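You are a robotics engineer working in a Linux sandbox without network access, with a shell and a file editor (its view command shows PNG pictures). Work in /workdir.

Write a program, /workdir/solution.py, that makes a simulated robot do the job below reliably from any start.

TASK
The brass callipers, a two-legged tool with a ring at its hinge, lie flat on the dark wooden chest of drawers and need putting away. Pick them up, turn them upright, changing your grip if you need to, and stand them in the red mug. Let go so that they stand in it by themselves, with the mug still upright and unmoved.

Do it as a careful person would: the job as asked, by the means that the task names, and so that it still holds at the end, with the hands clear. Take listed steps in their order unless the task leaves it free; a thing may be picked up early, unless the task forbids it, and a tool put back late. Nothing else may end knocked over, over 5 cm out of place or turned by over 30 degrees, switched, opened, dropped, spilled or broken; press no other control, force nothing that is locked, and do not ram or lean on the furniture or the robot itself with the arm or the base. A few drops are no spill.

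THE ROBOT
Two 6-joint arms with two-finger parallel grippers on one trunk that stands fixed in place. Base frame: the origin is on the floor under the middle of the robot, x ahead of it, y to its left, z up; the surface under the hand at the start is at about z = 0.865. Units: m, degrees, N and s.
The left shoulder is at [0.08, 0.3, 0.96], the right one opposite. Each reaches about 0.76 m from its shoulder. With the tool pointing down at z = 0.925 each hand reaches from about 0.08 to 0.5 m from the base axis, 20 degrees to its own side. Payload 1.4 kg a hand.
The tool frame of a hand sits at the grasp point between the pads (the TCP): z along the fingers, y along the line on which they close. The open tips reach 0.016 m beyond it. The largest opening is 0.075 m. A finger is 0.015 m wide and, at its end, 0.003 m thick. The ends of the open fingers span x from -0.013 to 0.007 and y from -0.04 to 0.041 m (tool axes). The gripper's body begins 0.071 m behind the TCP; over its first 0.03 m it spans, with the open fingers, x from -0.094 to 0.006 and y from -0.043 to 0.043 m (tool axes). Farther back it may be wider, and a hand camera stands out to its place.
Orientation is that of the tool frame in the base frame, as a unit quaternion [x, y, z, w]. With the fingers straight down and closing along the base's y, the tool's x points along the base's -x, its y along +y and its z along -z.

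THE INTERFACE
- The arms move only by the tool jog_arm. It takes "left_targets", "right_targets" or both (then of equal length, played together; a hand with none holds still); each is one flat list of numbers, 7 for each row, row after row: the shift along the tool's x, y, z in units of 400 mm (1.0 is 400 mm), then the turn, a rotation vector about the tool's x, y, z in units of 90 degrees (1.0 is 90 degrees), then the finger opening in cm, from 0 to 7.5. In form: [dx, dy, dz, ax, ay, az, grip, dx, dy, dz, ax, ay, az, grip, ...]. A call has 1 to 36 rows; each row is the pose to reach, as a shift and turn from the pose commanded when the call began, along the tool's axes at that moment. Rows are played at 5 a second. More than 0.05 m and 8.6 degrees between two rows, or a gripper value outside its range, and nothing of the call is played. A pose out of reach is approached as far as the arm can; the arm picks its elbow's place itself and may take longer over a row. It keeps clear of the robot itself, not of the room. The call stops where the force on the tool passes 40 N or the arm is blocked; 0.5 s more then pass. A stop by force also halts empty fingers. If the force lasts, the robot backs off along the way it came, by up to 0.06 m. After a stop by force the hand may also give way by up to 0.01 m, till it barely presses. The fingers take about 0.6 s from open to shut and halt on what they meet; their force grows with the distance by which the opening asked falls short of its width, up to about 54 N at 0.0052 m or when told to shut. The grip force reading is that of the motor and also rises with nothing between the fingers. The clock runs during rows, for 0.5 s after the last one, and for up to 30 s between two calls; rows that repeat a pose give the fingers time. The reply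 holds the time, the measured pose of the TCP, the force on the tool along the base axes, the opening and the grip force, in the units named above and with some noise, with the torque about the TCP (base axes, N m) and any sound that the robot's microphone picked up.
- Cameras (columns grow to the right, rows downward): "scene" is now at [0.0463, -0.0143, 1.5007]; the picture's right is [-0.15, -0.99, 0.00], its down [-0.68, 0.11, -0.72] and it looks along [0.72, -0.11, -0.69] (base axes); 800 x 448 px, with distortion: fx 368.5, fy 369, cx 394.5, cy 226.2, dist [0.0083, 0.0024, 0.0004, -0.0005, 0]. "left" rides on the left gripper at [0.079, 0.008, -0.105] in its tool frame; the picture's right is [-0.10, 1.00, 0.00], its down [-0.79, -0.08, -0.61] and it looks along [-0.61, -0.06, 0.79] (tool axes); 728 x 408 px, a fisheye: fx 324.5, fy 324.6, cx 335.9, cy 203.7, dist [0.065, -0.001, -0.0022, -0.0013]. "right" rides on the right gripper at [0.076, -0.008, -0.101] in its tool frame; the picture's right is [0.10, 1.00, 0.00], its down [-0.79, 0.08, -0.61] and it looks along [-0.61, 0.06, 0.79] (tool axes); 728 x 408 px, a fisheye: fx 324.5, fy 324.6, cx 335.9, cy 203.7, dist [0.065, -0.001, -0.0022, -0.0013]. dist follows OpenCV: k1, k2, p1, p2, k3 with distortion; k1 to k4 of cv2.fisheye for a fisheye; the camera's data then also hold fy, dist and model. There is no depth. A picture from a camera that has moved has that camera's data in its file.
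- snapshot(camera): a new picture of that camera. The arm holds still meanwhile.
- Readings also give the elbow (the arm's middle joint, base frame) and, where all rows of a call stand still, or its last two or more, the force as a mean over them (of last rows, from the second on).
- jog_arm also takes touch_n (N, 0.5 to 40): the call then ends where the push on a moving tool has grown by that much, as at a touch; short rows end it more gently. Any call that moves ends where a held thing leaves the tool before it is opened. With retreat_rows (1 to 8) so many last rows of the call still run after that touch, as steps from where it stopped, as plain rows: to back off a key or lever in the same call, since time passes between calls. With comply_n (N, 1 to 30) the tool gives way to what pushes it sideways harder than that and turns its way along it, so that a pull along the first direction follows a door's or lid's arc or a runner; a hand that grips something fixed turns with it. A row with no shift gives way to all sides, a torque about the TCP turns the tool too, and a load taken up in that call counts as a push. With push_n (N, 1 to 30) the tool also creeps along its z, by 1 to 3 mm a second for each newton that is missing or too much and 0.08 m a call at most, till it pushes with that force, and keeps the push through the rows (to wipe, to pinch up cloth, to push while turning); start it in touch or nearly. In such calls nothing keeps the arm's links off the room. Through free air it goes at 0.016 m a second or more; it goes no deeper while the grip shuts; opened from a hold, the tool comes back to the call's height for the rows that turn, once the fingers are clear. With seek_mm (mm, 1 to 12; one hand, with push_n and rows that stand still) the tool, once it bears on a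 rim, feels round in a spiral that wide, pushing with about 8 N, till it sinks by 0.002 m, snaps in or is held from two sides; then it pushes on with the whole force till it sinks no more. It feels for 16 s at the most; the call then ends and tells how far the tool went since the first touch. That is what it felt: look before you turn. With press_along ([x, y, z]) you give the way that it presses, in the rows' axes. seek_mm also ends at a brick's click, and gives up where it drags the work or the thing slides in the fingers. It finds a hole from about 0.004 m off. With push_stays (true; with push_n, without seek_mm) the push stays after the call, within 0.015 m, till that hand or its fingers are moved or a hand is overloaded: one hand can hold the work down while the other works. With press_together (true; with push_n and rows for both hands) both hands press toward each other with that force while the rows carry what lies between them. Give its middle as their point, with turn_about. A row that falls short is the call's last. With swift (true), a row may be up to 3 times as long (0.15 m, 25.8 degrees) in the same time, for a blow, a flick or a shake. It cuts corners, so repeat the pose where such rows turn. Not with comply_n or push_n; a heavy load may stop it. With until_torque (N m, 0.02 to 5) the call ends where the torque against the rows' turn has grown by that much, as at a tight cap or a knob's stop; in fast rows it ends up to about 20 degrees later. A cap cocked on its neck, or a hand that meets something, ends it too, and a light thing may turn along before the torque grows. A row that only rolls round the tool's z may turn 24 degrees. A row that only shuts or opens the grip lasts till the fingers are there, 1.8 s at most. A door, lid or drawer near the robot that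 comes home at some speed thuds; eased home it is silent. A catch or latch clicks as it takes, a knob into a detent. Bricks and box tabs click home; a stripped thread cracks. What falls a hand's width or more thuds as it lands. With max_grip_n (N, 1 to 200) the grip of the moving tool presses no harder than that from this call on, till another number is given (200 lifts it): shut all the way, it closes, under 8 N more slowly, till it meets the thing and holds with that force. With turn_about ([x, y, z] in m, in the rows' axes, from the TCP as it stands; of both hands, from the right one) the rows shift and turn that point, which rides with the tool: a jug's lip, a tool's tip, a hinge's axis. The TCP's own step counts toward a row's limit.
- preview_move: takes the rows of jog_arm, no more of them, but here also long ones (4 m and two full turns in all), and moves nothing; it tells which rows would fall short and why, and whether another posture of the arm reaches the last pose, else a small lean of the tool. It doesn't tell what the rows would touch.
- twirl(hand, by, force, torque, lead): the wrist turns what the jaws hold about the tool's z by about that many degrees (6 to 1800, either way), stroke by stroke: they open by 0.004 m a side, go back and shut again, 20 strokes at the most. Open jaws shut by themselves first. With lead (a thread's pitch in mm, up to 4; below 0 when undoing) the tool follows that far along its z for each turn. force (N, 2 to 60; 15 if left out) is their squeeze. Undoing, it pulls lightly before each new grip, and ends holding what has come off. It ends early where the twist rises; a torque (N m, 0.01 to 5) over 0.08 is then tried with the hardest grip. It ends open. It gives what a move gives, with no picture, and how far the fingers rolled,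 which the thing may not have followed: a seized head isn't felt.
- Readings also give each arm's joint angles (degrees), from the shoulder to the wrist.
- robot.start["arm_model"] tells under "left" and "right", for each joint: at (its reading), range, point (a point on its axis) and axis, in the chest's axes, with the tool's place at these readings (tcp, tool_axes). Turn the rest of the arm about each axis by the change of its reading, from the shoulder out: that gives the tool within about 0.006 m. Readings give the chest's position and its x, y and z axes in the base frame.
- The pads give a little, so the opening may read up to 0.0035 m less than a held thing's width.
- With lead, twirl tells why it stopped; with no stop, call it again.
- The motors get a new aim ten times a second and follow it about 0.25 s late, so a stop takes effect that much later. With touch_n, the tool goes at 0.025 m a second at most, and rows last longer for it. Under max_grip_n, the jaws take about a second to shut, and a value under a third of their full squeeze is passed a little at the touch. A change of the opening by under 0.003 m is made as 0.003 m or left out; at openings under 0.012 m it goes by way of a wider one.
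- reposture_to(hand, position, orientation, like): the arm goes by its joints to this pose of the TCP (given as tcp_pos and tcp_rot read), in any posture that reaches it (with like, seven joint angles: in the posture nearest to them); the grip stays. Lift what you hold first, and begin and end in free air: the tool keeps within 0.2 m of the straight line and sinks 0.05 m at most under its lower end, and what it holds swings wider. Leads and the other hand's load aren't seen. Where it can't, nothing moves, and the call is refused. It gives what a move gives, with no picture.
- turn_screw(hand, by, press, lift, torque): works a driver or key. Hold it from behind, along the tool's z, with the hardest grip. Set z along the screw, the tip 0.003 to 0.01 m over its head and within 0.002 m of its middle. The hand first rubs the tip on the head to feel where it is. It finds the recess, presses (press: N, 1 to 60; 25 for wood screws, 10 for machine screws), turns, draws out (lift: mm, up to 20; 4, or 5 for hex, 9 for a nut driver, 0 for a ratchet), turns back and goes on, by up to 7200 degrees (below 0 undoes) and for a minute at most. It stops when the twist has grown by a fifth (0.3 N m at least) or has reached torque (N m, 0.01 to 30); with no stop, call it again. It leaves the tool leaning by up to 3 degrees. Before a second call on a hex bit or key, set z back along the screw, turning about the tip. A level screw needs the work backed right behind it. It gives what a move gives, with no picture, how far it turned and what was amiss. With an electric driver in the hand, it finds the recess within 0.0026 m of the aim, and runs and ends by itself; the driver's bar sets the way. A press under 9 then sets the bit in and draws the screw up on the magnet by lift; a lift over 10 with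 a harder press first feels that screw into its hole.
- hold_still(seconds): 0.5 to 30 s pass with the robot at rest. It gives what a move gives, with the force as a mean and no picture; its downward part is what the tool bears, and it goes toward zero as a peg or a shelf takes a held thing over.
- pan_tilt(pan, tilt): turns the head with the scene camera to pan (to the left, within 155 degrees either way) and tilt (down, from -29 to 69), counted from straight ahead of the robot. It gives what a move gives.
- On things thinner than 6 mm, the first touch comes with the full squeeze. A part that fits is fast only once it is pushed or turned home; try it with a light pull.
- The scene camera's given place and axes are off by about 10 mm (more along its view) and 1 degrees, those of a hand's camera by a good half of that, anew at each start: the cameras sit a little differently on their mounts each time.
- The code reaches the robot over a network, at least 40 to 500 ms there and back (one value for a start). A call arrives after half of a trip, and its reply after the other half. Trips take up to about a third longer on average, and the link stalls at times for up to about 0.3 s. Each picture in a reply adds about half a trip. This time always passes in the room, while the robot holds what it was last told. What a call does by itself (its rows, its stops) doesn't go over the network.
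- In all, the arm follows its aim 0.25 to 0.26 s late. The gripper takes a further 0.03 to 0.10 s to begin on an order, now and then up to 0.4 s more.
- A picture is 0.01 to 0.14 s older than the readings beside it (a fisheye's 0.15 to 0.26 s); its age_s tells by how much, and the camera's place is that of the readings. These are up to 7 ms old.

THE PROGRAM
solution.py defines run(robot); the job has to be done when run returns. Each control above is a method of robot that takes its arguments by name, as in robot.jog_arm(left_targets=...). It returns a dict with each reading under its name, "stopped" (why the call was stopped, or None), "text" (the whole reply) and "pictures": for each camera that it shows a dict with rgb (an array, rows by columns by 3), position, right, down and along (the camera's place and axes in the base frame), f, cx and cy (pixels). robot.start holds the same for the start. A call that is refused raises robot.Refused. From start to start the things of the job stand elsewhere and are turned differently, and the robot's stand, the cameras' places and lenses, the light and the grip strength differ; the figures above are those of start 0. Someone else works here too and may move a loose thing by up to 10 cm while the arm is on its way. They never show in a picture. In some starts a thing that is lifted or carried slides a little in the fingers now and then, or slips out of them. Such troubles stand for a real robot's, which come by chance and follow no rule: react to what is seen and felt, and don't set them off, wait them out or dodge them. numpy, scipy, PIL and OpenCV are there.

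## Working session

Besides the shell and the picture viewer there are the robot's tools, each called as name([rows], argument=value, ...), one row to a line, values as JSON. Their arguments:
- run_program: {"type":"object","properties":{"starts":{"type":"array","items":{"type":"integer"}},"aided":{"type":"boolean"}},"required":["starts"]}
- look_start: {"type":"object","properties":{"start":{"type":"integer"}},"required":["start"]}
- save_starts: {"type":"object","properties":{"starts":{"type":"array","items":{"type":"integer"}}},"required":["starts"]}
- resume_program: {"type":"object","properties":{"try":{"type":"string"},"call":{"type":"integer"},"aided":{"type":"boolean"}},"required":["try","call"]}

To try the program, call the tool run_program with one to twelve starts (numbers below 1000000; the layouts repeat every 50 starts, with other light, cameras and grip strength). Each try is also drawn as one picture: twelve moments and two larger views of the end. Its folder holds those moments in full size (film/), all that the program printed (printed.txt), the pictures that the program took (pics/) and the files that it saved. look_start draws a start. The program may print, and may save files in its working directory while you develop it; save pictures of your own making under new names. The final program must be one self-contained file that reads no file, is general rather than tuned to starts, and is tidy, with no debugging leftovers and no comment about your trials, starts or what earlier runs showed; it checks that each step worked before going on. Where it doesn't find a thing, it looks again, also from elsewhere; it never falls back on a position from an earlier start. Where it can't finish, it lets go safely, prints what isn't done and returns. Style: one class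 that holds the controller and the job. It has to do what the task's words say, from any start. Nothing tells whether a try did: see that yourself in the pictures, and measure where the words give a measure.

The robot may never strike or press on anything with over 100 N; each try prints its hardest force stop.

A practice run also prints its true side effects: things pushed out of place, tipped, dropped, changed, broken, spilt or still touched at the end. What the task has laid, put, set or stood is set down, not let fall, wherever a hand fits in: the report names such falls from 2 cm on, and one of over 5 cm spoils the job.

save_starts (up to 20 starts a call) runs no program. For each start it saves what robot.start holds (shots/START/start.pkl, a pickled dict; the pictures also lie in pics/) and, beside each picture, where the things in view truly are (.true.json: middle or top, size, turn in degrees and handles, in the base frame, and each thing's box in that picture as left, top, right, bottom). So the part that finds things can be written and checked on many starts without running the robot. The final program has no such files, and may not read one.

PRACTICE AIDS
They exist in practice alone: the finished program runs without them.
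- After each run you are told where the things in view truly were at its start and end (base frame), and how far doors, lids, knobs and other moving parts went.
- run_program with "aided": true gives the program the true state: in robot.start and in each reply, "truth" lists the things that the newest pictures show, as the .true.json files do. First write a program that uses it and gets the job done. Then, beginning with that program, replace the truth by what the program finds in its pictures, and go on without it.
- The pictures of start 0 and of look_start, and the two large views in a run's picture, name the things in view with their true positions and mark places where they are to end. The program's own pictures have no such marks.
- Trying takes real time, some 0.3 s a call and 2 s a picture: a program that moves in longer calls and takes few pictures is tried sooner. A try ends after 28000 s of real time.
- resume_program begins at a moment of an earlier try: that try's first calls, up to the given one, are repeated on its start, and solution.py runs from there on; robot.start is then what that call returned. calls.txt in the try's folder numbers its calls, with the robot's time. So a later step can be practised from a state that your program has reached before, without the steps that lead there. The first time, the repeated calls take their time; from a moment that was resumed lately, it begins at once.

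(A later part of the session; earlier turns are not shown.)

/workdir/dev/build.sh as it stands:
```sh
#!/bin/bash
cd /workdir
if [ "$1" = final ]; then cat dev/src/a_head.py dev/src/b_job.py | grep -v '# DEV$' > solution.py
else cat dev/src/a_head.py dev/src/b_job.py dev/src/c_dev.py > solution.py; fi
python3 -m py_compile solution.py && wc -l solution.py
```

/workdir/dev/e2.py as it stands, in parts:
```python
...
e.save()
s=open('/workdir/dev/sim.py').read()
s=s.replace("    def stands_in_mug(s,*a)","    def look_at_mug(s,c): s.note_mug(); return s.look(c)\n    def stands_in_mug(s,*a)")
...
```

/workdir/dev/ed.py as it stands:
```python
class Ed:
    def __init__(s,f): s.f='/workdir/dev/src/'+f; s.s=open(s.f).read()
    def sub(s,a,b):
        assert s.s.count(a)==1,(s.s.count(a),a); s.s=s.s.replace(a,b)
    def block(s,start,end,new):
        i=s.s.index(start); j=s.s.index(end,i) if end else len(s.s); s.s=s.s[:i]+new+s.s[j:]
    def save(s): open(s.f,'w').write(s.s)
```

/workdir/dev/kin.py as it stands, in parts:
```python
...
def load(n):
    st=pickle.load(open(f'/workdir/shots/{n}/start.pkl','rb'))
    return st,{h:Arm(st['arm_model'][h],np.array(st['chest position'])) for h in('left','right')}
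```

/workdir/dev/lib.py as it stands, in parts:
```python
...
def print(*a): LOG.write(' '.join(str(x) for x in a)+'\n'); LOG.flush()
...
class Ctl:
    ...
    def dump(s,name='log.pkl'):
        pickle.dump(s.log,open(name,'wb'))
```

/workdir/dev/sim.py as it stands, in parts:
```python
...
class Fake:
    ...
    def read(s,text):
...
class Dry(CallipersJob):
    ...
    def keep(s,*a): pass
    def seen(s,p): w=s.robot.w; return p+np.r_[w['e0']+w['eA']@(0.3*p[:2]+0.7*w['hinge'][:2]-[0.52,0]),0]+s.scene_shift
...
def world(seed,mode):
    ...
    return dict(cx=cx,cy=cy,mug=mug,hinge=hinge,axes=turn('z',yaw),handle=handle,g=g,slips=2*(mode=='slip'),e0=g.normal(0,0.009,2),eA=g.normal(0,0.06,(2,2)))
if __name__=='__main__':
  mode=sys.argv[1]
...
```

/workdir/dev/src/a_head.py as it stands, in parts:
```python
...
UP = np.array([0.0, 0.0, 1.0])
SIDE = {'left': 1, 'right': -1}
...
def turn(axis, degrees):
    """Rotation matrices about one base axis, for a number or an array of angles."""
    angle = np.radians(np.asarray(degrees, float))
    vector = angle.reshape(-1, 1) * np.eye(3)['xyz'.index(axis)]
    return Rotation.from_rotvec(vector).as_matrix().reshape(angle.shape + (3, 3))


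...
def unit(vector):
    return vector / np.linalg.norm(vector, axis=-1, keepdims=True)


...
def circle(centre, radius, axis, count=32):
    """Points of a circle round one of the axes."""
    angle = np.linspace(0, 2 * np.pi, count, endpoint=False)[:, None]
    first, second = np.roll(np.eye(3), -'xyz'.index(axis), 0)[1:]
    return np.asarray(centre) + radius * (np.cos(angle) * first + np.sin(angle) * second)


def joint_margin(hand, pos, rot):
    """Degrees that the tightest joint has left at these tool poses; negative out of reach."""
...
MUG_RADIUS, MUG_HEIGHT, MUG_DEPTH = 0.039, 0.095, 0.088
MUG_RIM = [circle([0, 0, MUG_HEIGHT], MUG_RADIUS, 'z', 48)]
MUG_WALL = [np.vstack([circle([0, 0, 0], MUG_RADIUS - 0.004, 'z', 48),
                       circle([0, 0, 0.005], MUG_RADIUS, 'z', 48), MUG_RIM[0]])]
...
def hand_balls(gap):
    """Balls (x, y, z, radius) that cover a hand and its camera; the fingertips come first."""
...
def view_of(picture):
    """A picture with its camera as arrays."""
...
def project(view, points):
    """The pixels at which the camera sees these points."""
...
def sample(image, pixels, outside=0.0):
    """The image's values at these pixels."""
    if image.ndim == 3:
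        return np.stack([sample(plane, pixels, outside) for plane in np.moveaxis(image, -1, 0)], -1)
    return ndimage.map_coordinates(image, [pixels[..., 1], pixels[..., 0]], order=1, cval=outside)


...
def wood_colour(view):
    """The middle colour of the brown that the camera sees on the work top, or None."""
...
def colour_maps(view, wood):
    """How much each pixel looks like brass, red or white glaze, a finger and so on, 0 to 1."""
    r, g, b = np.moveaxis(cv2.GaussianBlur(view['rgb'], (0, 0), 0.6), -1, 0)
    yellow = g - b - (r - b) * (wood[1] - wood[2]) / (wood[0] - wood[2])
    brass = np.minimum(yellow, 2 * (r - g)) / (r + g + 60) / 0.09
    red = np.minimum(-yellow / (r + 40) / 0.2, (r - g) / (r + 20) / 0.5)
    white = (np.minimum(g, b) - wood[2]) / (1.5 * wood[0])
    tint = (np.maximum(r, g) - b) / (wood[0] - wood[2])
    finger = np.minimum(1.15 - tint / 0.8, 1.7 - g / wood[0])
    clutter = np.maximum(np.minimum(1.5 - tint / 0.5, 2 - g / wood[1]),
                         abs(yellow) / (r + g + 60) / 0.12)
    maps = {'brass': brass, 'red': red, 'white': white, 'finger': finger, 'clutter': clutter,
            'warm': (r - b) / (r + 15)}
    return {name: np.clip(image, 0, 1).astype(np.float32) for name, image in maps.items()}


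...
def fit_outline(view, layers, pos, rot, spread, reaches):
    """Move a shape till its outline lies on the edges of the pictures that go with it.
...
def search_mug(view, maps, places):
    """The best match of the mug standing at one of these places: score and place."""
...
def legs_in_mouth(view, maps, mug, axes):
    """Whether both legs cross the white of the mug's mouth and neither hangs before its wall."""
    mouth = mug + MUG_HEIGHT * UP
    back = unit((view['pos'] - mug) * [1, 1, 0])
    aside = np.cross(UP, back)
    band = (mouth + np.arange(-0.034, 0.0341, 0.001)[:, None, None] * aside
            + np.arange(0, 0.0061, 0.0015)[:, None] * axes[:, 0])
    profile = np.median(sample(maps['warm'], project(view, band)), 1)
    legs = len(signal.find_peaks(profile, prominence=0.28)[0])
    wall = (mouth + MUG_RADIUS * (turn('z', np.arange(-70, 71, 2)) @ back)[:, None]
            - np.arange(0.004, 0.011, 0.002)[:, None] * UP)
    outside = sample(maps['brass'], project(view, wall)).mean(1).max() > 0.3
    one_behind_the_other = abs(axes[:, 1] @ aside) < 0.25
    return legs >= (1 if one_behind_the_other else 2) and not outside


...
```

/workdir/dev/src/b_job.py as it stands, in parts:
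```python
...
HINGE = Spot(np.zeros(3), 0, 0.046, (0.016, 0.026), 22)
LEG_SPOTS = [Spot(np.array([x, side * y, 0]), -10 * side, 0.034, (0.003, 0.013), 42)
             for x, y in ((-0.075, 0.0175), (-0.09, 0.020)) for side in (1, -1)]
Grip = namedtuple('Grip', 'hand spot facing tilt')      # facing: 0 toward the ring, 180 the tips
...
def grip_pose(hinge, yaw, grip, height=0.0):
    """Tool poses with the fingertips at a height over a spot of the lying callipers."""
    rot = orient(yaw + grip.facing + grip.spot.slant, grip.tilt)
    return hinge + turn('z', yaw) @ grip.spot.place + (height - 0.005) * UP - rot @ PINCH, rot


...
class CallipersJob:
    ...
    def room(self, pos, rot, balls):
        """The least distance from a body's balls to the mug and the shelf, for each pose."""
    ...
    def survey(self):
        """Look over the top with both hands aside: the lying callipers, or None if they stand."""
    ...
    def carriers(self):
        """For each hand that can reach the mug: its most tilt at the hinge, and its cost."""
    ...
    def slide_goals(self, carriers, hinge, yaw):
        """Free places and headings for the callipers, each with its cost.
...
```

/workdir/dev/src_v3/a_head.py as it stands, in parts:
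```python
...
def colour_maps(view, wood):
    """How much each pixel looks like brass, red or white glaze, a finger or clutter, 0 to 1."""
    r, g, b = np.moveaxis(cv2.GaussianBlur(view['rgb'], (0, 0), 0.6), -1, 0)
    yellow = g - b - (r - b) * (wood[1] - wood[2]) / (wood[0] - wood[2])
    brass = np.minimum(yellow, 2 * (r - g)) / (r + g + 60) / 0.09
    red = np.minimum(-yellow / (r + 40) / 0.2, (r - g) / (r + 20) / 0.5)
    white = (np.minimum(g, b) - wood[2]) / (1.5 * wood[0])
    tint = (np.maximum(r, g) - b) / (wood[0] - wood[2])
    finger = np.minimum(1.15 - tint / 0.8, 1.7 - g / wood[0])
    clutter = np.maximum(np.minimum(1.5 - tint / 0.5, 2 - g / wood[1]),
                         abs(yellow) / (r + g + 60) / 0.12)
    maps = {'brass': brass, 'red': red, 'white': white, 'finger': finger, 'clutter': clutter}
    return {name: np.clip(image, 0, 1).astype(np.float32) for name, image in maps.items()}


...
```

```bash
cd /workdir; for s in 312 321 323; do echo == $s; grep -E '^(lying|SETBACK|agree|inspect|follow|mug)' runs/025_start$s/log.txt | cut -c1-130 | head -32; done
```

```text
== 312
mug 0.860 [0.4483, 0.0247, 0.865] [-0.1234, 0.0951, -0.0] (0.591, 1.000)
lying 0.470 [0.6512, -0.0771, 0.87] -0.079 0.978
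mug 0.850 [0.4485, 0.0246, 0.865] [-0.1173, 0.0976, -0.0] (0.596, 1.000)
inspect 0.690 [0.675, -0.062, 0.8816] [0.4, -3.2, -1.8] 0.968
agree [14.7, 15.1, -0.0]mm -1.850
lying 0.470 [0.6511, -0.077, 0.87] 0.018 0.982
mug 0.860 [0.4483, 0.0245, 0.865] [-0.1172, 0.0942, -0.0] (0.598, 1.000)
inspect 0.670 [0.6741, -0.0623, 0.8816] [0.4, -3.2, -1.7] 0.974
agree [13.9, 14.7, -0.0]mm -1.719
follow 0.750 [0.6642, -0.0664, 0.8812] [-0.6, -3.0, 6.5]mm [1.5379, 0.0952, 0.4386] 0.833
mug 0.870 [0.4622, 0.0393, 0.865] [-0.1244, 0.0887, -0.0] (0.588, 1.000)
lying 0.530 [0.5157, -0.1209, 0.87] 40.392 0.999
mug 0.880 [0.4624, 0.0394, 0.865] [-0.1091, 0.0941, -0.0] (0.597, 1.000)
inspect 0.690 [0.5158, -0.1234, 0.8721] [0.6, -0.3, -2.6] 0.994
agree [-1.3, -2.0, 0.0]mm -2.600
follow 0.800 [0.5099, -0.1215, 0.8723] [-5.4, 2.6, 1.4]mm [0.6671, -0.4716, -0.1171] 0.495
follow 0.770 [0.5082, -0.1227, 0.8733] [-1.7, -1.2, 0.2]mm [0.1572, -0.3164, -0.1398] 0.483
SETBACK stopped in row 5 (right hand): the held thing left the tool; the commanded pose is now the measured one
mug 0.880 [0.4608, 0.0373, 0.865] [-0.1328, 0.0896, -0.0] (0.592, 1.000)
lying 0.530 [0.5166, -0.1201, 0.87] 41.459 0.984
mug 0.880 [0.4611, 0.0374, 0.865] [-0.1183, 0.0802, -0.0] (0.601, 1.000)
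inspect 0.730 [0.5194, -0.1196, 0.8716] [0.3, -0.5, -2.6] 0.994
agree [1.1, 1.4, 0.0]mm -2.628
follow 0.430 [0.5338, -0.1118, 0.8703] [15.0, 8.2, -0.2]mm [0.1076, -0.0405, -0.6152] 0.150
SETBACK the callipers are not where they were seen
mug 0.850 [0.462, 0.0389, 0.865] [-0.1182, 0.0994, -0.0] (0.591, 1.000)
lying 0.500 [0.5808, -0.053, 0.87] 42.299 0.974
mug 0.850 [0.462, 0.0387, 0.865] [-0.1324, 0.0798, -0.0] (0.601, 1.000)
inspect 0.730 [0.5845, -0.053, 0.8738] [0.7, -0.8, -3.0] 0.976
agree [1.3, 0.3, 0.0]mm -2.994
follow 0.900 [0.5837, -0.0528, 0.8721] [0.4, 1.2, -1.2]mm [0.1185, -0.4861, 0.3757] 0.870
mug 0.870 [0.4634, 0.0391, 0.865] [-0.1216, 0.093, -0.0] (0.594, 1.000)
== 321
mug 0.730 [0.3929, 0.0583, 0.8651] [50.8, 20.3, -0.0]mm (0.531, 1.000)
lying 0.420 [0.6074, -0.0158, 0.87] 0.375 0.928
mug 0.710 [0.393, 0.0586, 0.8651] [62.1, 42.4, -0.0]mm (0.526, 1.000)
inspect 0.740 [0.6099, -0.0213, 0.865] [0.8537, 0.8627, -0.189] 0.984
agree [3.8, -6.6, -0.0]mm -0.183
follow 0.980 [0.6133, -0.0237, 0.8669] [2.1, -1.1, 0.9]mm [0.3514, -0.3425, -0.0415] 0.913
mug 0.720 [0.3968, 0.0516, 0.8651] [39.7, 36.2, -0.0]mm (0.528, 1.000)
lying 0.540 [0.4672, -0.0902, 0.87] 0.721 0.996
mug 0.720 [0.397, 0.0519, 0.865] [77.9, 23.8, -0.0]mm (0.566, 1.000)
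inspect 0.690 [0.4668, -0.0881, 0.8633] [0.9, 2.9, -1.3] 0.987
agree [3.5, 1.6, 0.0]mm -1.236
follow 0.460 [0.462, -0.0848, 0.8681] [-8.8, 4.5, -0.5]mm [0.0, 0.0, 2.6] 0.184
SETBACK the callipers are not where they were seen
mug 0.710 [0.4001, 0.0534, 0.8651] [40.7, 43.7, -0.0]mm (0.542, 1.000)
lying 0.460 [0.5252, -0.0692, 0.87] 3.973 0.971
mug 0.720 [0.4004, 0.0534, 0.8651] [39.6, 28.5, -0.0]mm (0.560, 1.000)
inspect 0.740 [0.5219, -0.069, 0.8631] [0.1, 3.3, -1.4] 0.988
agree [1.1, 0.9, 0.0]mm -1.410
follow 0.810 [0.5208, -0.0717, 0.8695] [-5.5, -2.5, 0.4]mm [0.0556, -0.8396, -0.2809] 0.476
follow 0.800 [0.5194, -0.072, 0.8714] [-1.4, -0.2, -0.3]mm [0.2875, -0.6224, 0.0711] 0.491
mug 0.730 [0.4011, 0.054, 0.8651] [30.5, 37.6, -0.0]mm (0.533, 1.000)
mug 0.920 [0.3983, 0.0645, 0.8563] [0.9278, 1.2173, 0.0] (0.562, 1.000)
mug 1.000 [0.4082, 0.0623, 0.869] [-0.3448, -0.9841, -0.0] (0.669, 1.000)
mug 0.720 [0.4015, 0.0542, 0.865] [48.4, -8.1, -0.0]mm (0.549, 0.995)
mug 0.990 [0.4072, 0.0623, 0.8695] [-0.3268, -1.0381, 0.0] (0.676, 1.000)
mug 0.930 [0.3989, 0.0669, 0.8567] [1.1245, 1.5033, -0.0] (0.562, 0.994)
mug 0.990 [0.408, 0.0622, 0.8686] [-0.278, -0.8889, 0.0] (0.652, 0.925)
mug 0.690 [0.4011, 0.0539, 0.865] [47.6, 26.8, -0.0]mm (0.549, 0.898)
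== 323
mug 0.840 [0.5636, 0.1643, 0.865] [-30.4, -10.9, -0.0]mm (0.587, 1.000)
lying 0.460 [0.6149, -0.07, 0.87] -0.384 0.950
mug 0.840 [0.5636, 0.1643, 0.865] [-44.0, -10.5, -0.0]mm (0.584, 0.995)
inspect 0.770 [0.6086, -0.0672, 0.8638] [-0.2, 1.4, 4.4] 0.969
agree [-3.9, 0.6, -0.0]mm 4.432
follow 0.970 [0.6131, -0.068, 0.8675] [2.1, -1.3, 3.0]mm [0.759, 0.0211, 0.49] 0.863
mug 0.840 [0.5598, 0.1647, 0.865] [-45.3, -7.2, -0.0]mm (0.568, 1.000)
lying 0.490 [0.4865, -0.1272, 0.87] -0.469 0.976
mug 0.850 [0.5598, 0.1649, 0.865] [-36.6, -3.6, -0.0]mm (0.567, 0.993)
inspect 0.650 [0.4806, -0.1249, 0.8637] [0.6, 4.1, 3.5] 0.970
agree [-0.4, -0.6, 0.0]mm 3.577
follow 0.470 [0.4755, -0.1129, 0.8702] [-10.5, 12.6, -0.7]mm [0.1, -0.2, 2.8] 0.161
SETBACK the callipers are not where they were seen
mug 0.840 [0.5594, 0.1645, 0.865] [-22.6, 3.4, -0.0]mm (0.579, 1.000)
lying 0.440 [0.546, -0.1185, 0.87] 1.645 0.998
mug 0.840 [0.5594, 0.1643, 0.865] [-25.4, 6.4, -0.0]mm (0.584, 1.000)
inspect 0.700 [0.5408, -0.1156, 0.8636] [-0.8, 4.1, 3.5] 0.973
agree [0.4, 1.9, 0.0]mm 3.478
follow 1.000 [0.5438, -0.1189, 0.8671] [-2.1, -4.5, 1.5]mm [0.1671, -0.1215, 0.2469] 0.879
mug 0.840 [0.5596, 0.1661, 0.865] [-48.2, 1.8, -0.0]mm (0.567, 1.000)
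lying 0.510 [0.4805, -0.1136, 0.87] 0.629 0.981
mug 0.850 [0.5598, 0.1663, 0.865] [-39.3, -3.0, -0.0]mm (0.580, 0.997)
inspect 0.670 [0.4747, -0.1135, 0.8637] [0.3, 4.3, 3.7] 0.972
agree [-0.1, -2.3, 0.0]mm 3.688
follow 0.870 [0.4777, -0.1219, 0.8725] [-2.5, -8.2, 1.1]mm [0.2383, -0.0812, -0.4017] 0.475
follow 0.870 [0.478, -0.1219, 0.8715] [0.4, 0.0, -0.0]mm [0.3725, -0.6218, 0.1098] 0.476
mug 0.840 [0.5595, 0.1638, 0.865] [-40.4, -10.0, -0.0]mm (0.599, 1.000)
mug 0.900 [0.5447, 0.1603, 0.8792] [-3.2, 1.0, 0.0] (0.285, 0.283)
mug 0.890 [0.5417, 0.169, 0.8485] [-0.4, 4.9, -0.0] (0.656, 0.915)
mug 0.930 [0.5473, 0.1991, 0.8415] [3.7, 4.0, 0.0] (0.689, 0.799)
mug 0.610 [0.3531, 0.3317, 0.865] [-8.0, -2.5, -0.0]mm (0.170, 0.286)
mug 0.950 [0.5489, 0.1971, 0.842] [3.6, 4.3, 0.0] (0.699, 0.857)
```

```bash
cd /workdir; cat > dev/legs.py <<'EOF'
# the pictures of the legs-inside check of one try, with the profile that the check reads
import sys,glob,pickle,re
exec(open('/workdir/dev/src/a_head.py').read())
d=sorted(glob.glob('/workdir/runs/%s*'%sys.argv[1]))[-1]
K=pickle.load(open(d+'/keep.pkl','rb')); log=open(d+'/log.txt').read().split('\n')
want=[int(x) for x in sys.argv[2:]]
tiles=[]
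for tag,s in K:
    if tag=='aim': axes=s[1]
    if tag=='fit' and s[5] is not None: mug=s[5]
    if tag=='snap' and s['n'] in want:
        view=view_of(s['picture']); wood=wood_colour(view); maps=colour_maps(view,wood if wood is not None else (80.,45,15))
        line=log[[i for i,l in enumerate(log) if l.startswith('#%d snap'%s['n'])][0]+1]
        place=np.array(eval(re.findall(r'\[[^\]]*\]',line)[0]))
        layers=[(maps['red'],MUG_WALL),(maps['white'],MUG_RIM)]
        sc,place=search_mug(view,maps,place+np.stack(np.meshgrid(*[np.arange(-0.03,0.031,0.004)]*3),-1).reshape(-1,3))
        place,ax,sh=fit_outline(view,layers,place,np.eye(3),[0.02,0.02,0.015,4,4,0.01],(10,7,5,3,2))
        view['pos']=mug+MUG_HEIGHT*UP+(view['pos']-place-MUG_HEIGHT*ax[:,2])@ax; view['rot']=ax.T@view['rot']
        mouth=mug+MUG_HEIGHT*UP; back=unit((view['pos']-mug)*[1,1,0]); aside=np.cross(UP,back)
        band=mouth+np.arange(-0.034,0.0341,0.001)[:,None,None]*aside+np.arange(0,0.0061,0.0015)[:,None]*axes[:,0]
        prof=np.median(sample(maps['warm'],project(view,band)),1)
        print(s['n'],legs_in_mouth(view,maps,mug,axes),'edge-on %.2f'%abs(axes[:,1]@aside),np.round(signal.find_peaks(prof,prominence=0.1)[1]['prominences'],2),(prof[::2]*100).astype(int).tolist())
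        c=project(view,mouth).astype(int); im=cv2.resize(cv2.getRectSubPix(s['picture']['rgb'],(140,140),(float(c[0]),float(c[1]))),None,fx=3,fy=3,interpolation=cv2.INTER_CUBIC)
        for p in (project(view,band[::4,2])-c+69.5+0.5)*3-0.5: cv2.circle(im,tuple(int(round(x)) for x in p),1,(0,255,255),-1)
        tiles.append(im)
while len(tiles)%3: tiles.append(0*tiles[0])
cv2.imwrite('/workdir/dev/z.png',np.vstack([np.hstack(tiles[i:i+3]) for i in range(0,len(tiles),3)])[...,::-1])
EOF
grep -nE 'snap left' runs/025_start302/log.txt | tail -3; python3 dev/legs.py 025_start302 86 88 115 117 144 146
```

```text
226:#135 snap left None None
240:#144 snap left None None
244:#146 snap left None None
86 False edge-on 0.46 [0.11 0.24 0.66] [19, 20, 22, 18, 17, 16, 19, 37, 28, 31, 39, 16, 12, 12, 12, 12, 13, 30, 72, 73, 42, 16, 11, 11, 11, 11, 11, 11, 11, 11, 11, 11, 11, 11, 12]
88 False edge-on 0.39 [0.26 0.65] [18, 17, 17, 16, 14, 14, 13, 23, 39, 30, 39, 24, 13, 12, 11, 12, 24, 66, 77, 49, 18, 11, 11, 11, 11, 11, 11, 11, 11, 11, 11, 11, 12, 12, 12]
115 False edge-on 0.45 [0.27 0.65] [18, 22, 27, 24, 20, 18, 17, 16, 33, 33, 33, 43, 19, 13, 12, 12, 12, 14, 34, 73, 71, 40, 16, 11, 11, 11, 11, 11, 11, 11, 11, 11, 11, 11, 12]
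117 True edge-on 0.39 [0.29 0.64] [18, 17, 17, 16, 14, 14, 13, 13, 16, 40, 34, 39, 24, 12, 12, 11, 12, 26, 68, 74, 43, 16, 11, 11, 11, 11, 11, 11, 11, 11, 11, 12, 12, 12, 13]
144 False edge-on 0.45 [0.14 0.25 0.63] [19, 23, 28, 23, 19, 17, 17, 39, 35, 26, 41, 17, 13, 14, 12, 12, 13, 31, 70, 74, 47, 18, 11, 11, 11, 11, 11, 11, 11, 11, 11, 11, 11, 12, 12]
146 True edge-on 0.39 [0.28 0.65] [17, 17, 17, 16, 14, 14, 14, 19, 42, 33, 36, 32, 13, 12, 12, 11, 20, 59, 76, 55, 21, 11, 11, 11, 11, 11, 11, 11, 12, 11, 11, 11, 12, 12, 13]
```

View /workdir/dev/z.png

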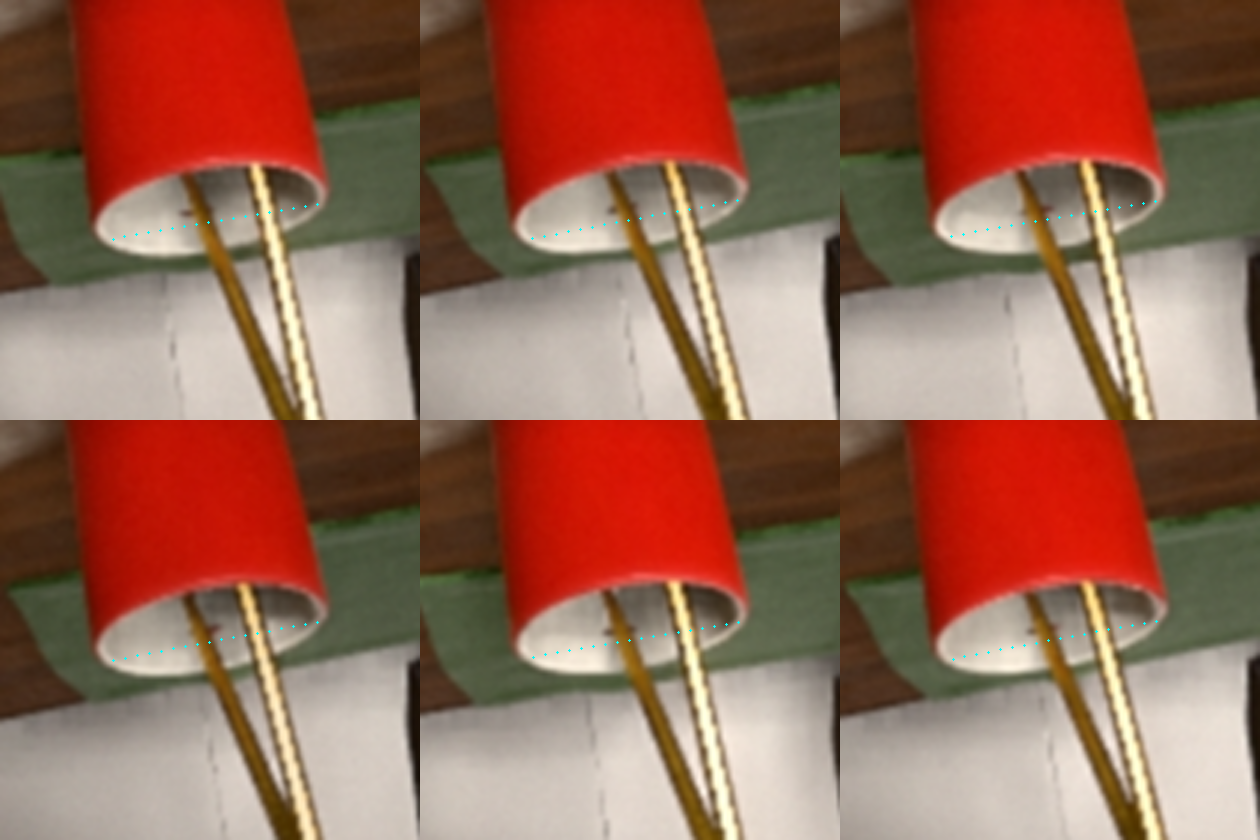

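```bash
cd /workdir; cat > dev/legs_all.py <<'EOF'
import sys,glob,pickle,re
exec(open('/workdir/dev/src/a_head.py').read())
out=[]
for d in sorted(glob.glob('/workdir/runs/0[12]*')):
    if int(d.split('/')[-1][:3])<17: continue
    try: K=pickle.load(open(d+'/keep.pkl','rb'))
    except Exception: continue
    log=open(d+'/log.txt').read().split('\n'); axes=None
    for tag,s in K:
        if tag=='aim': axes=s[1]
        if tag=='fit' and s[5] is not None: mug=s[5]
        if tag=='snap' and s['camera']!='scene' and axes is not None:
            i=[i for i,l in enumerate(log) if l.startswith('#%d snap'%s['n'])][0]
            if not log[i+1].startswith('mug') or log[i+2].startswith('held'): continue
            if not any(l.startswith('posts') for l in log[max(0,i-8):i]): continue
            view=view_of(s['picture']); wood=wood_colour(view); maps=colour_maps(view,wood if wood is not None else (80.,45,15))
            place=np.array(eval(re.findall(r'\[[^\]]*\]',log[i+1])[0]))
            layers=[(maps['red'],MUG_WALL),(maps['white'],MUG_RIM)]
            sc,place=search_mug(view,maps,place+np.stack(np.meshgrid(*[np.arange(-0.04,0.041,0.004)]*3),-1).reshape(-1,3))
            place,ax,sh=fit_outline(view,layers,place,np.eye(3),[0.02,0.02,0.015,4,4,0.01],(10,7,5,3,2))
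            if min(sh)<0.3: continue
            view['pos']=mug+MUG_HEIGHT*UP+(view['pos']-place-MUG_HEIGHT*ax[:,2])@ax; view['rot']=ax.T@view['rot']
            mouth=mug+MUG_HEIGHT*UP; back=unit((view['pos']-mug)*[1,1,0]); aside=np.cross(UP,back)
            band=mouth+np.arange(-0.034,0.0341,0.001)[:,None,None]*aside+np.arange(0,0.0061,0.0015)[:,None]*axes[:,0]
            prof=np.median(sample(maps['warm'],project(view,band)),1)
            c=project(view,mouth); tile=cv2.getRectSubPix(s['picture']['rgb'],(110,110),(float(c[0]),float(c[1])))
            out.append((d.split('/')[-1],s['n'],abs(axes[:,1]@aside),prof,legs_in_mouth(view,maps,mug,axes),tile))
pickle.dump(out,open('/tmp/legs.pkl','wb'))
P=[np.r_[np.sort(signal.find_peaks(o[3],prominence=0.01,distance=8)[1]['prominences'])[::-1],0,0,0][:3] for o in out]
print(len(out),'pictures;',sum(not o[4] for o in out),'said no')
print('lowest second peaks',[(o[0][:3]+o[0][9:],round(o[2],2),round(p[1],2)) for p,o in sorted(zip(P,out),key=lambda t:t[0][1])[:26]])
print('highest third peaks',[(o[0][:3]+o[0][9:],round(p[2],2)) for p,o in sorted(zip(P,out),key=lambda t:-t[0][2])[:12]])
EOF
python3 dev/legs_all.py | sed 's/np.float[0-9]*//g'
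```

```text
54 pictures; 11 said no
lowest second peaks [('022151', (0.32), (0.07)), ('022163', (0.41), (0.08)), ('022151', (0.4), (0.1)), ('022163', (0.47), (0.14)), ('024267', (0.06), (0.16)), ('024252', (0.45), (0.21)), ('024252', (0.45), (0.23)), ('025302', (0.46), (0.24)), ('024252', (0.39), (0.25)), ('025302', (0.45), (0.25)), ('025302', (0.39), (0.26)), ('025302', (0.45), (0.27)), ('025302', (0.39), (0.28)), ('025302', (0.39), (0.28)), ('024252', (0.39), (0.29)), ('024250', (0.4), (0.33)), ('023113', (0.37), (0.35)), ('023155', (0.5), (0.37)), ('022163', (0.39), (0.39)), ('024269', (0.73), (0.45)), ('023205', (0.49), (0.46)), ('023212', (0.75), (0.46)), ('025304', (0.69), (0.46)), ('025312', (0.75), (0.47)), ('023207', (0.32), (0.47)), ('02124', (0.35), (0.49))]
highest third peaks [('023113', (0.13)), ('023155', (0.11)), ('025302', (0.1)), ('02124', (0.09)), ('025302', (0.09)), ('023225', (0.08)), ('023210', (0.08)), ('024252', (0.07)), ('023207', (0.04)), ('024250', (0.04)), ('024252', (0.04)), ('021110', (0.03))]
```

```bash
cd /workdir; python3 - <<'EOF'
import pickle,numpy as np,cv2
from scipy import signal
out=pickle.load(open('/tmp/legs.pkl','rb'))
P=[np.r_[np.sort(signal.find_peaks(o[3],prominence=0.01,distance=8)[1]['prominences'])[::-1],0,0,0][:3] for o in out]
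order=sorted(range(len(out)),key=lambda i:P[i][1])[:7]+sorted(range(len(out)),key=lambda i:-P[i][2])[:2]+[i for i,o in enumerate(out) if o[0].startswith('022_start163')][-1:]
T=[]
for i in order:
    o=out[i]; im=cv2.resize(o[5],(256,256),interpolation=cv2.INTER_CUBIC)
    cv2.putText(im,'%s %.2f %.2f'%(o[0][:3]+'/'+o[0][9:],P[i][1],P[i][2]),(3,15),0,0.5,(0,255,255),1); T.append(im)
    print(o[0],o[1],(o[3][::2]*100).astype(int).tolist())
cv2.imwrite('dev/z.png',np.vstack([np.hstack(T[:5]),np.hstack(T[5:10])])[...,::-1])
EOF
```

```text
022_start151 77 [22, 25, 28, 27, 25, 21, 19, 17, 17, 15, 23, 59, 71, 72, 41, 16, 14, 14, 14, 14, 14, 13, 12, 12, 12, 11, 11, 11, 11, 11, 11, 12, 11, 11, 11]
022_start163 79 [29, 27, 30, 35, 31, 26, 22, 17, 16, 14, 14, 31, 62, 65, 54, 20, 15, 15, 15, 15, 15, 13, 12, 11, 11, 12, 12, 12, 11, 11, 11, 11, 11, 12, 13]
022_start151 75 [17, 20, 25, 27, 27, 24, 21, 20, 18, 16, 22, 49, 68, 68, 49, 20, 15, 14, 14, 14, 14, 14, 14, 13, 12, 12, 12, 12, 12, 12, 12, 12, 11, 11, 11]
022_start163 77 [29, 27, 33, 41, 41, 37, 30, 24, 21, 19, 17, 35, 61, 63, 62, 31, 16, 14, 14, 15, 14, 14, 14, 13, 12, 12, 11, 11, 11, 11, 11, 11, 12, 12, 14]
024_start267 126 [14, 20, 29, 34, 31, 24, 19, 18, 45, 74, 82, 68, 39, 68, 78, 49, 16, 9, 9, 9, 9, 9, 9, 9, 8, 8, 7, 7, 7, 7, 7, 7, 7, 8, 8]
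024_start252 104 [23, 26, 30, 29, 27, 24, 24, 34, 43, 38, 43, 37, 23, 21, 21, 20, 21, 25, 46, 73, 64, 36, 20, 18, 18, 18, 18, 18, 18, 18, 18, 18, 18, 18, 18]
024_start252 74 [25, 27, 30, 31, 30, 34, 43, 40, 43, 46, 27, 20, 20, 20, 19, 19, 24, 47, 74, 62, 35, 21, 18, 18, 18, 18, 18, 18, 18, 18, 18, 18, 18, 18, 18]
023_start113 76 [27, 32, 40, 39, 34, 28, 24, 38, 58, 46, 59, 31, 17, 15, 15, 15, 14, 23, 68, 81, 54, 25, 15, 14, 14, 13, 13, 13, 13, 13, 13, 13, 13, 13, 13]
023_start155 99 [27, 26, 37, 41, 40, 36, 32, 32, 55, 60, 56, 63, 29, 16, 15, 15, 15, 15, 20, 46, 78, 75, 51, 24, 15, 15, 14, 14, 13, 13, 14, 12, 12, 12, 12]
022_start163 105 [31, 32, 41, 47, 42, 43, 65, 66, 66, 60, 26, 15, 14, 14, 13, 13, 23, 61, 75, 50, 21, 13, 12, 11, 11, 12, 11, 11, 11, 11, 11, 11, 11, 12, 13]
```

View /workdir/dev/z.png

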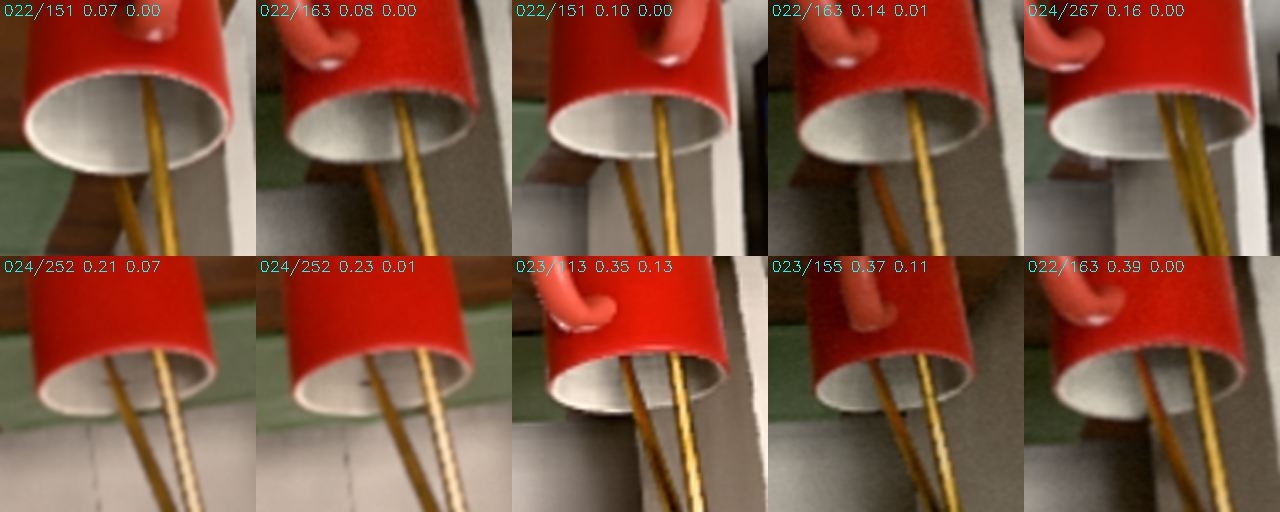

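```bash
cd /workdir; sed -i "s|legs_in_mouth(view,maps,mug,axes),tile))|legs_in_mouth(view,maps,mug,axes),tile,sample(cv2.GaussianBlur(view['rgb'],(0,0),0.6),project(view,band))))|" dev/legs_all.py; python3 dev/legs_all.py >/dev/null; cat > /tmp/f.py <<'EOF'
import pickle,numpy as np
from scipy import signal,ndimage
out=pickle.load(open('/tmp/legs.pkl','rb'))
neg=[(o[0],o[1]) in (('022_start151',75),('022_start151',77),('022_start163',77),('022_start163',79)) for o in out]
def feats(o):
    r,g,b=np.moveaxis(o[6],-1,0); warm=np.median((r-b)/(r+15),1); R=np.median(r)
    F={'warm':warm,'abs':np.median(r-b,1)/(R+15),'gb':np.median(g-b,1)/(R+15),'mix':np.median((r-b)/((r+R)/2+15),1)}
    for k in list(F):
        for w in (11,13): F[k+'_hat%d'%w]=ndimage.white_tophat(F[k],w,mode='nearest')
    return F
F=[feats(o) for o in out]
for k in F[0]:
    P=np.array([np.r_[np.sort(signal.find_peaks(f[k],prominence=0.005,distance=9)[1]['prominences'])[::-1],0,0,0][:3] for f in F])
    true=[p[1] for p,o,n in zip(P,out,neg) if not n and o[2]>=0.25]+[p[0] for p in P]
    false=[p[1] for p,n in zip(P,neg) if n]+[p[2] for p in P]
    print('%-11s'%k,'true',np.round(np.sort(true)[:5],2),'false',np.round(np.sort(false)[::-1][:5],2),'ratio %.1f'%(min(true)/max(false)))
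EOF
python3 /tmp/f.py
```

```text
warm        true [0.22 0.22 0.23 0.25 0.25] false [0.14 0.13 0.11 0.1  0.1 ] ratio 1.5
abs         true [0.25 0.25 0.26 0.28 0.3 ] false [0.04 0.04 0.03 0.02 0.02] ratio 6.7
gb          true [0.12 0.13 0.14 0.17 0.18] false [0.04 0.02 0.02 0.02 0.02] ratio 3.3
mix         true [0.24 0.24 0.25 0.25 0.26] false [0.06 0.05 0.05 0.05 0.04] ratio 4.0
warm_hat11  true [0.17 0.18 0.2  0.21 0.23] false [0.14 0.13 0.11 0.1  0.09] ratio 1.2
warm_hat13  true [0.17 0.21 0.22 0.23 0.25] false [0.14 0.13 0.11 0.1  0.09] ratio 1.2
abs_hat11   true [0.21 0.22 0.23 0.26 0.27] false [0.04 0.04 0.03 0.02 0.02] ratio 5.5
abs_hat13   true [0.23 0.25 0.25 0.28 0.29] false [0.04 0.04 0.03 0.02 0.02] ratio 6.1
gb_hat11    true [0.1  0.11 0.12 0.14 0.17] false [0.03 0.02 0.02 0.02 0.02] ratio 3.2
gb_hat13    true [0.1  0.12 0.13 0.15 0.18] false [0.04 0.02 0.02 0.02 0.02] ratio 2.9
mix_hat11   true [0.2  0.22 0.23 0.23 0.24] false [0.06 0.05 0.05 0.05 0.04] ratio 3.5
mix_hat13   true [0.23 0.23 0.24 0.25 0.25] false [0.06 0.05 0.05 0.05 0.04] ratio 4.0
```

```bash
cd /workdir; cat > /tmp/e.py <<'EOF'
import sys; sys.path.insert(0,'/workdir/dev')
from ed import Ed
e=Ed('a_head.py')
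e.sub("""'finger': finger, 'clutter': clutter,
            'warm': (r - b) / (r + 15)}""","""'finger': finger, 'clutter': clutter}""")
e.sub("""    profile = np.median(sample(maps['warm'], project(view, band)), 1)
    legs = len(signal.find_peaks(profile, prominence=0.28)[0])
""","""    r, _, b = np.moveaxis(sample(view['rgb'], project(view, band)), -1, 0)
    tint = ndimage.gaussian_filter1d(np.median(r - b, 1), 0.8) / (np.median(r) + 15)
    legs = len(signal.find_peaks(tint, prominence=0.13, distance=7)[0])
""")
e.save()
s=open('/workdir/dev/legs_all.py').read()
s=s.replace("prof=np.median(sample(maps['warm'],project(view,band)),1)","r,_,b=np.moveaxis(sample(view['rgb'],project(view,band)),-1,0); prof=ndimage.gaussian_filter1d(np.median(r-b,1),0.8)/(np.median(r)+15)").replace("distance=8","distance=7").replace("[:26]","[:12]").replace("[:12]])\nprint('h","[:12]])\nprint([(o[0],o[1]) for o in out if not o[4]])\nprint('h")
open('/workdir/dev/legs_all.py','w').write(s)
EOF
python3 /tmp/e.py; grep -n "warm" dev/src/*.py; python3 dev/legs_all.py | sed 's/np.float[0-9]*//g'
```

```text
54 pictures; 4 said no
lowest second peaks [('022151', (0.32), (0.0)), ('022163', (0.47), (0.01)), ('022163', (0.41), (0.01)), ('022151', (0.4), (0.01)), ('025302', (0.46), (0.24)), ('025312', (0.75), (0.25)), ('024267', (0.06), (0.26)), ('023212', (0.75), (0.26)), ('025302', (0.45), (0.28)), ('025302', (0.39), (0.3)), ('025327', (0.77), (0.3)), ('025302', (0.39), (0.31))]
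[('022_start151', 75), ('022_start151', 77), ('022_start163', 77), ('022_start163', 79)]
highest third peaks [('023225', (0.04)), ('02124', (0.03)), ('024267', (0.03)), ('024252', (0.02)), ('023205', (0.02)), ('025273', (0.02)), ('023222', (0.02)), ('025316', (0.01)), ('023155', (0.01)), ('024278', (0.01)), ('021109', (0.01)), ('021103', (0.01))]
```

```bash
cd /workdir; grep -E '^(mug|plan|SETBACK|agree|lying|aim|floor)|^#[0-9]+ t' runs/025_start312/log.txt | awk '/^mug/{ if ($5=="0.865]"||$5=="0.8651]") print "   scene", $3,$4; next} /^#/{next} {print substr($0,1,150)}'
```

```text
   scene [0.4483, 0.0247,
lying 0.470 [0.6512, -0.0771, 0.87] -0.079 0.978
plan 2.731 (right, [-90.0, -20.0, 0.0]mm, 0, 22) [[0.6512, -0.0771], [0.6512, -0.0771], [0.5162, -0.1371]] [-0.1, 39.9] edge 0.395
   scene [0.4485, 0.0246,
agree [14.7, 15.1, -0.0]mm -1.850
lying 0.470 [0.6511, -0.077, 0.87] 0.018 0.982
   scene [0.4483, 0.0245,
agree [13.9, 14.7, -0.0]mm -1.719
plan 4.286 (right, [-75.0, -17.5, 0.0]mm, 0, 30) [[0.6651, -0.0624], [0.6651, -0.0624], [0.5151, -0.1224]] [-0.1, 39.9] edge 0.409
   scene [0.4622, 0.0393,
lying 0.530 [0.5157, -0.1209, 0.87] 40.392 0.999
   scene [0.4624, 0.0394,
agree [-1.3, -2.0, 0.0]mm -2.600
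SETBACK stopped in row 5 (right hand): the held thing left the tool; the commanded pose is now the measured one
   scene [0.4608, 0.0373,
lying 0.530 [0.5166, -0.1201, 0.87] 41.459 0.984
   scene [0.4611, 0.0374,
agree [1.1, 1.4, 0.0]mm -2.628
SETBACK the callipers are not where they were seen
   scene [0.462, 0.0389,
lying 0.500 [0.5808, -0.053, 0.87] 42.299 0.974
plan 1.432 (right, [-90.0, -20.0, 0.0]mm, 0, 10) [[0.5808, -0.053], [0.5586, -0.0732], [0.5058, -0.128]] [42.3, 62.3] edge 0.409
   scene [0.462, 0.0387,
agree [1.3, 0.3, 0.0]mm -2.994
   scene [0.4634, 0.0391,
lying 0.500 [0.5094, -0.1279, 0.87] 62.254 0.913
   scene [0.4633, 0.0391,
agree [-2.0, 0.1, 0.0]mm -2.546
   scene [0.4613, 0.0392,
aim [2.9, -10.6, 39.3]mm error [8.8, -6.1, -20.5]mm lean [0.1691, 0.1127, 0.9791]
   scene [0.4612, 0.0393,
aim [1.4, -2.5, 37.7]mm error [11.2, -7.0, -14.9]mm lean [0.1731, 0.1184, 0.9778]
floor 0.003
   scene [0.4607, 0.0401,
```

```bash
cd /workdir; cat > /tmp/d.py <<'EOF'
import sys; sys.argv=['x']
src=open('/workdir/dev/sim.py').read().replace("if __name__=='__main__':","if False:")
exec(src)
for seed,mode,over in ((18,'cal',None),(3,'cal',None),(4,'slip',(0.65,-0.16,86))):
    w=world(seed,mode)
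    if over: w['hinge'][:2]=over[:2]; w['axes']=turn('z',over[2])
    stands_in_mug=lambda *a: w['axes'][2,0]>0.8; legs_in_mouth=lambda *a: True
    front_edge=lambda v:j.seen(np.array([w['cx']-0.22,0,0]))[0]; shelf_corner=lambda *a:j.seen(np.array([w['cx']-0.09,w['cy']+0.305,0]))[:2]
    j=Dry(Fake(w)); j.notes=['']
    hinge,yaw=j.survey(); print('==',seed,hinge.round(3),round(yaw),j.mug.round(3),j.carriers())
    for hand,facing,spot in product(SIDE,(0,180),(*LEG_SPOTS,HINGE)):
        out=[]
        for tilt in range(6,spot.steepest+1,4):
            g=Grip(hand,spot,facing,tilt); pos,rot=grip_pose(hinge,yaw,g)
            m=joint_margin(hand,pos,rot)
            if m>-2: out.append('%d:m%.0f r%.0f'%(tilt,m,1000*j.room(pos,rot,hand_balls(spot.opening))))
        if out: print(hand,facing,spot.place,out)
    print([(len(g)) for g,y,c in j.slide_goals(j.carriers(),hinge,yaw)])
EOF
python3 /tmp/d.py
```

```text
== 18 [ 0.776 -0.059  0.87 ] 6 [0.601 0.077 0.865] {'left': (16, 0), 'right': (16, 0)}
[16, 785]
== 3 [0.749 0.005 0.87 ] -1 [0.511 0.181 0.865] {'left': (16, 0), 'right': (16, 0)}
[100, 800]
== 4 [ 0.63  -0.172  0.87 ] 86 [0.517 0.118 0.865] {'left': (16, 0), 'right': (16, 0)}
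right 0 [-0.075   0.0175  0.    ] ['42:m-1 r302']
right 0 [-0.09  0.02  0.  ] ['42:m1 r316']
[400, 773]
```

```bash
cd /workdir; cp -r dev/src dev/src_v10; dev/build.sh
```

```text
1435 solution.py
```

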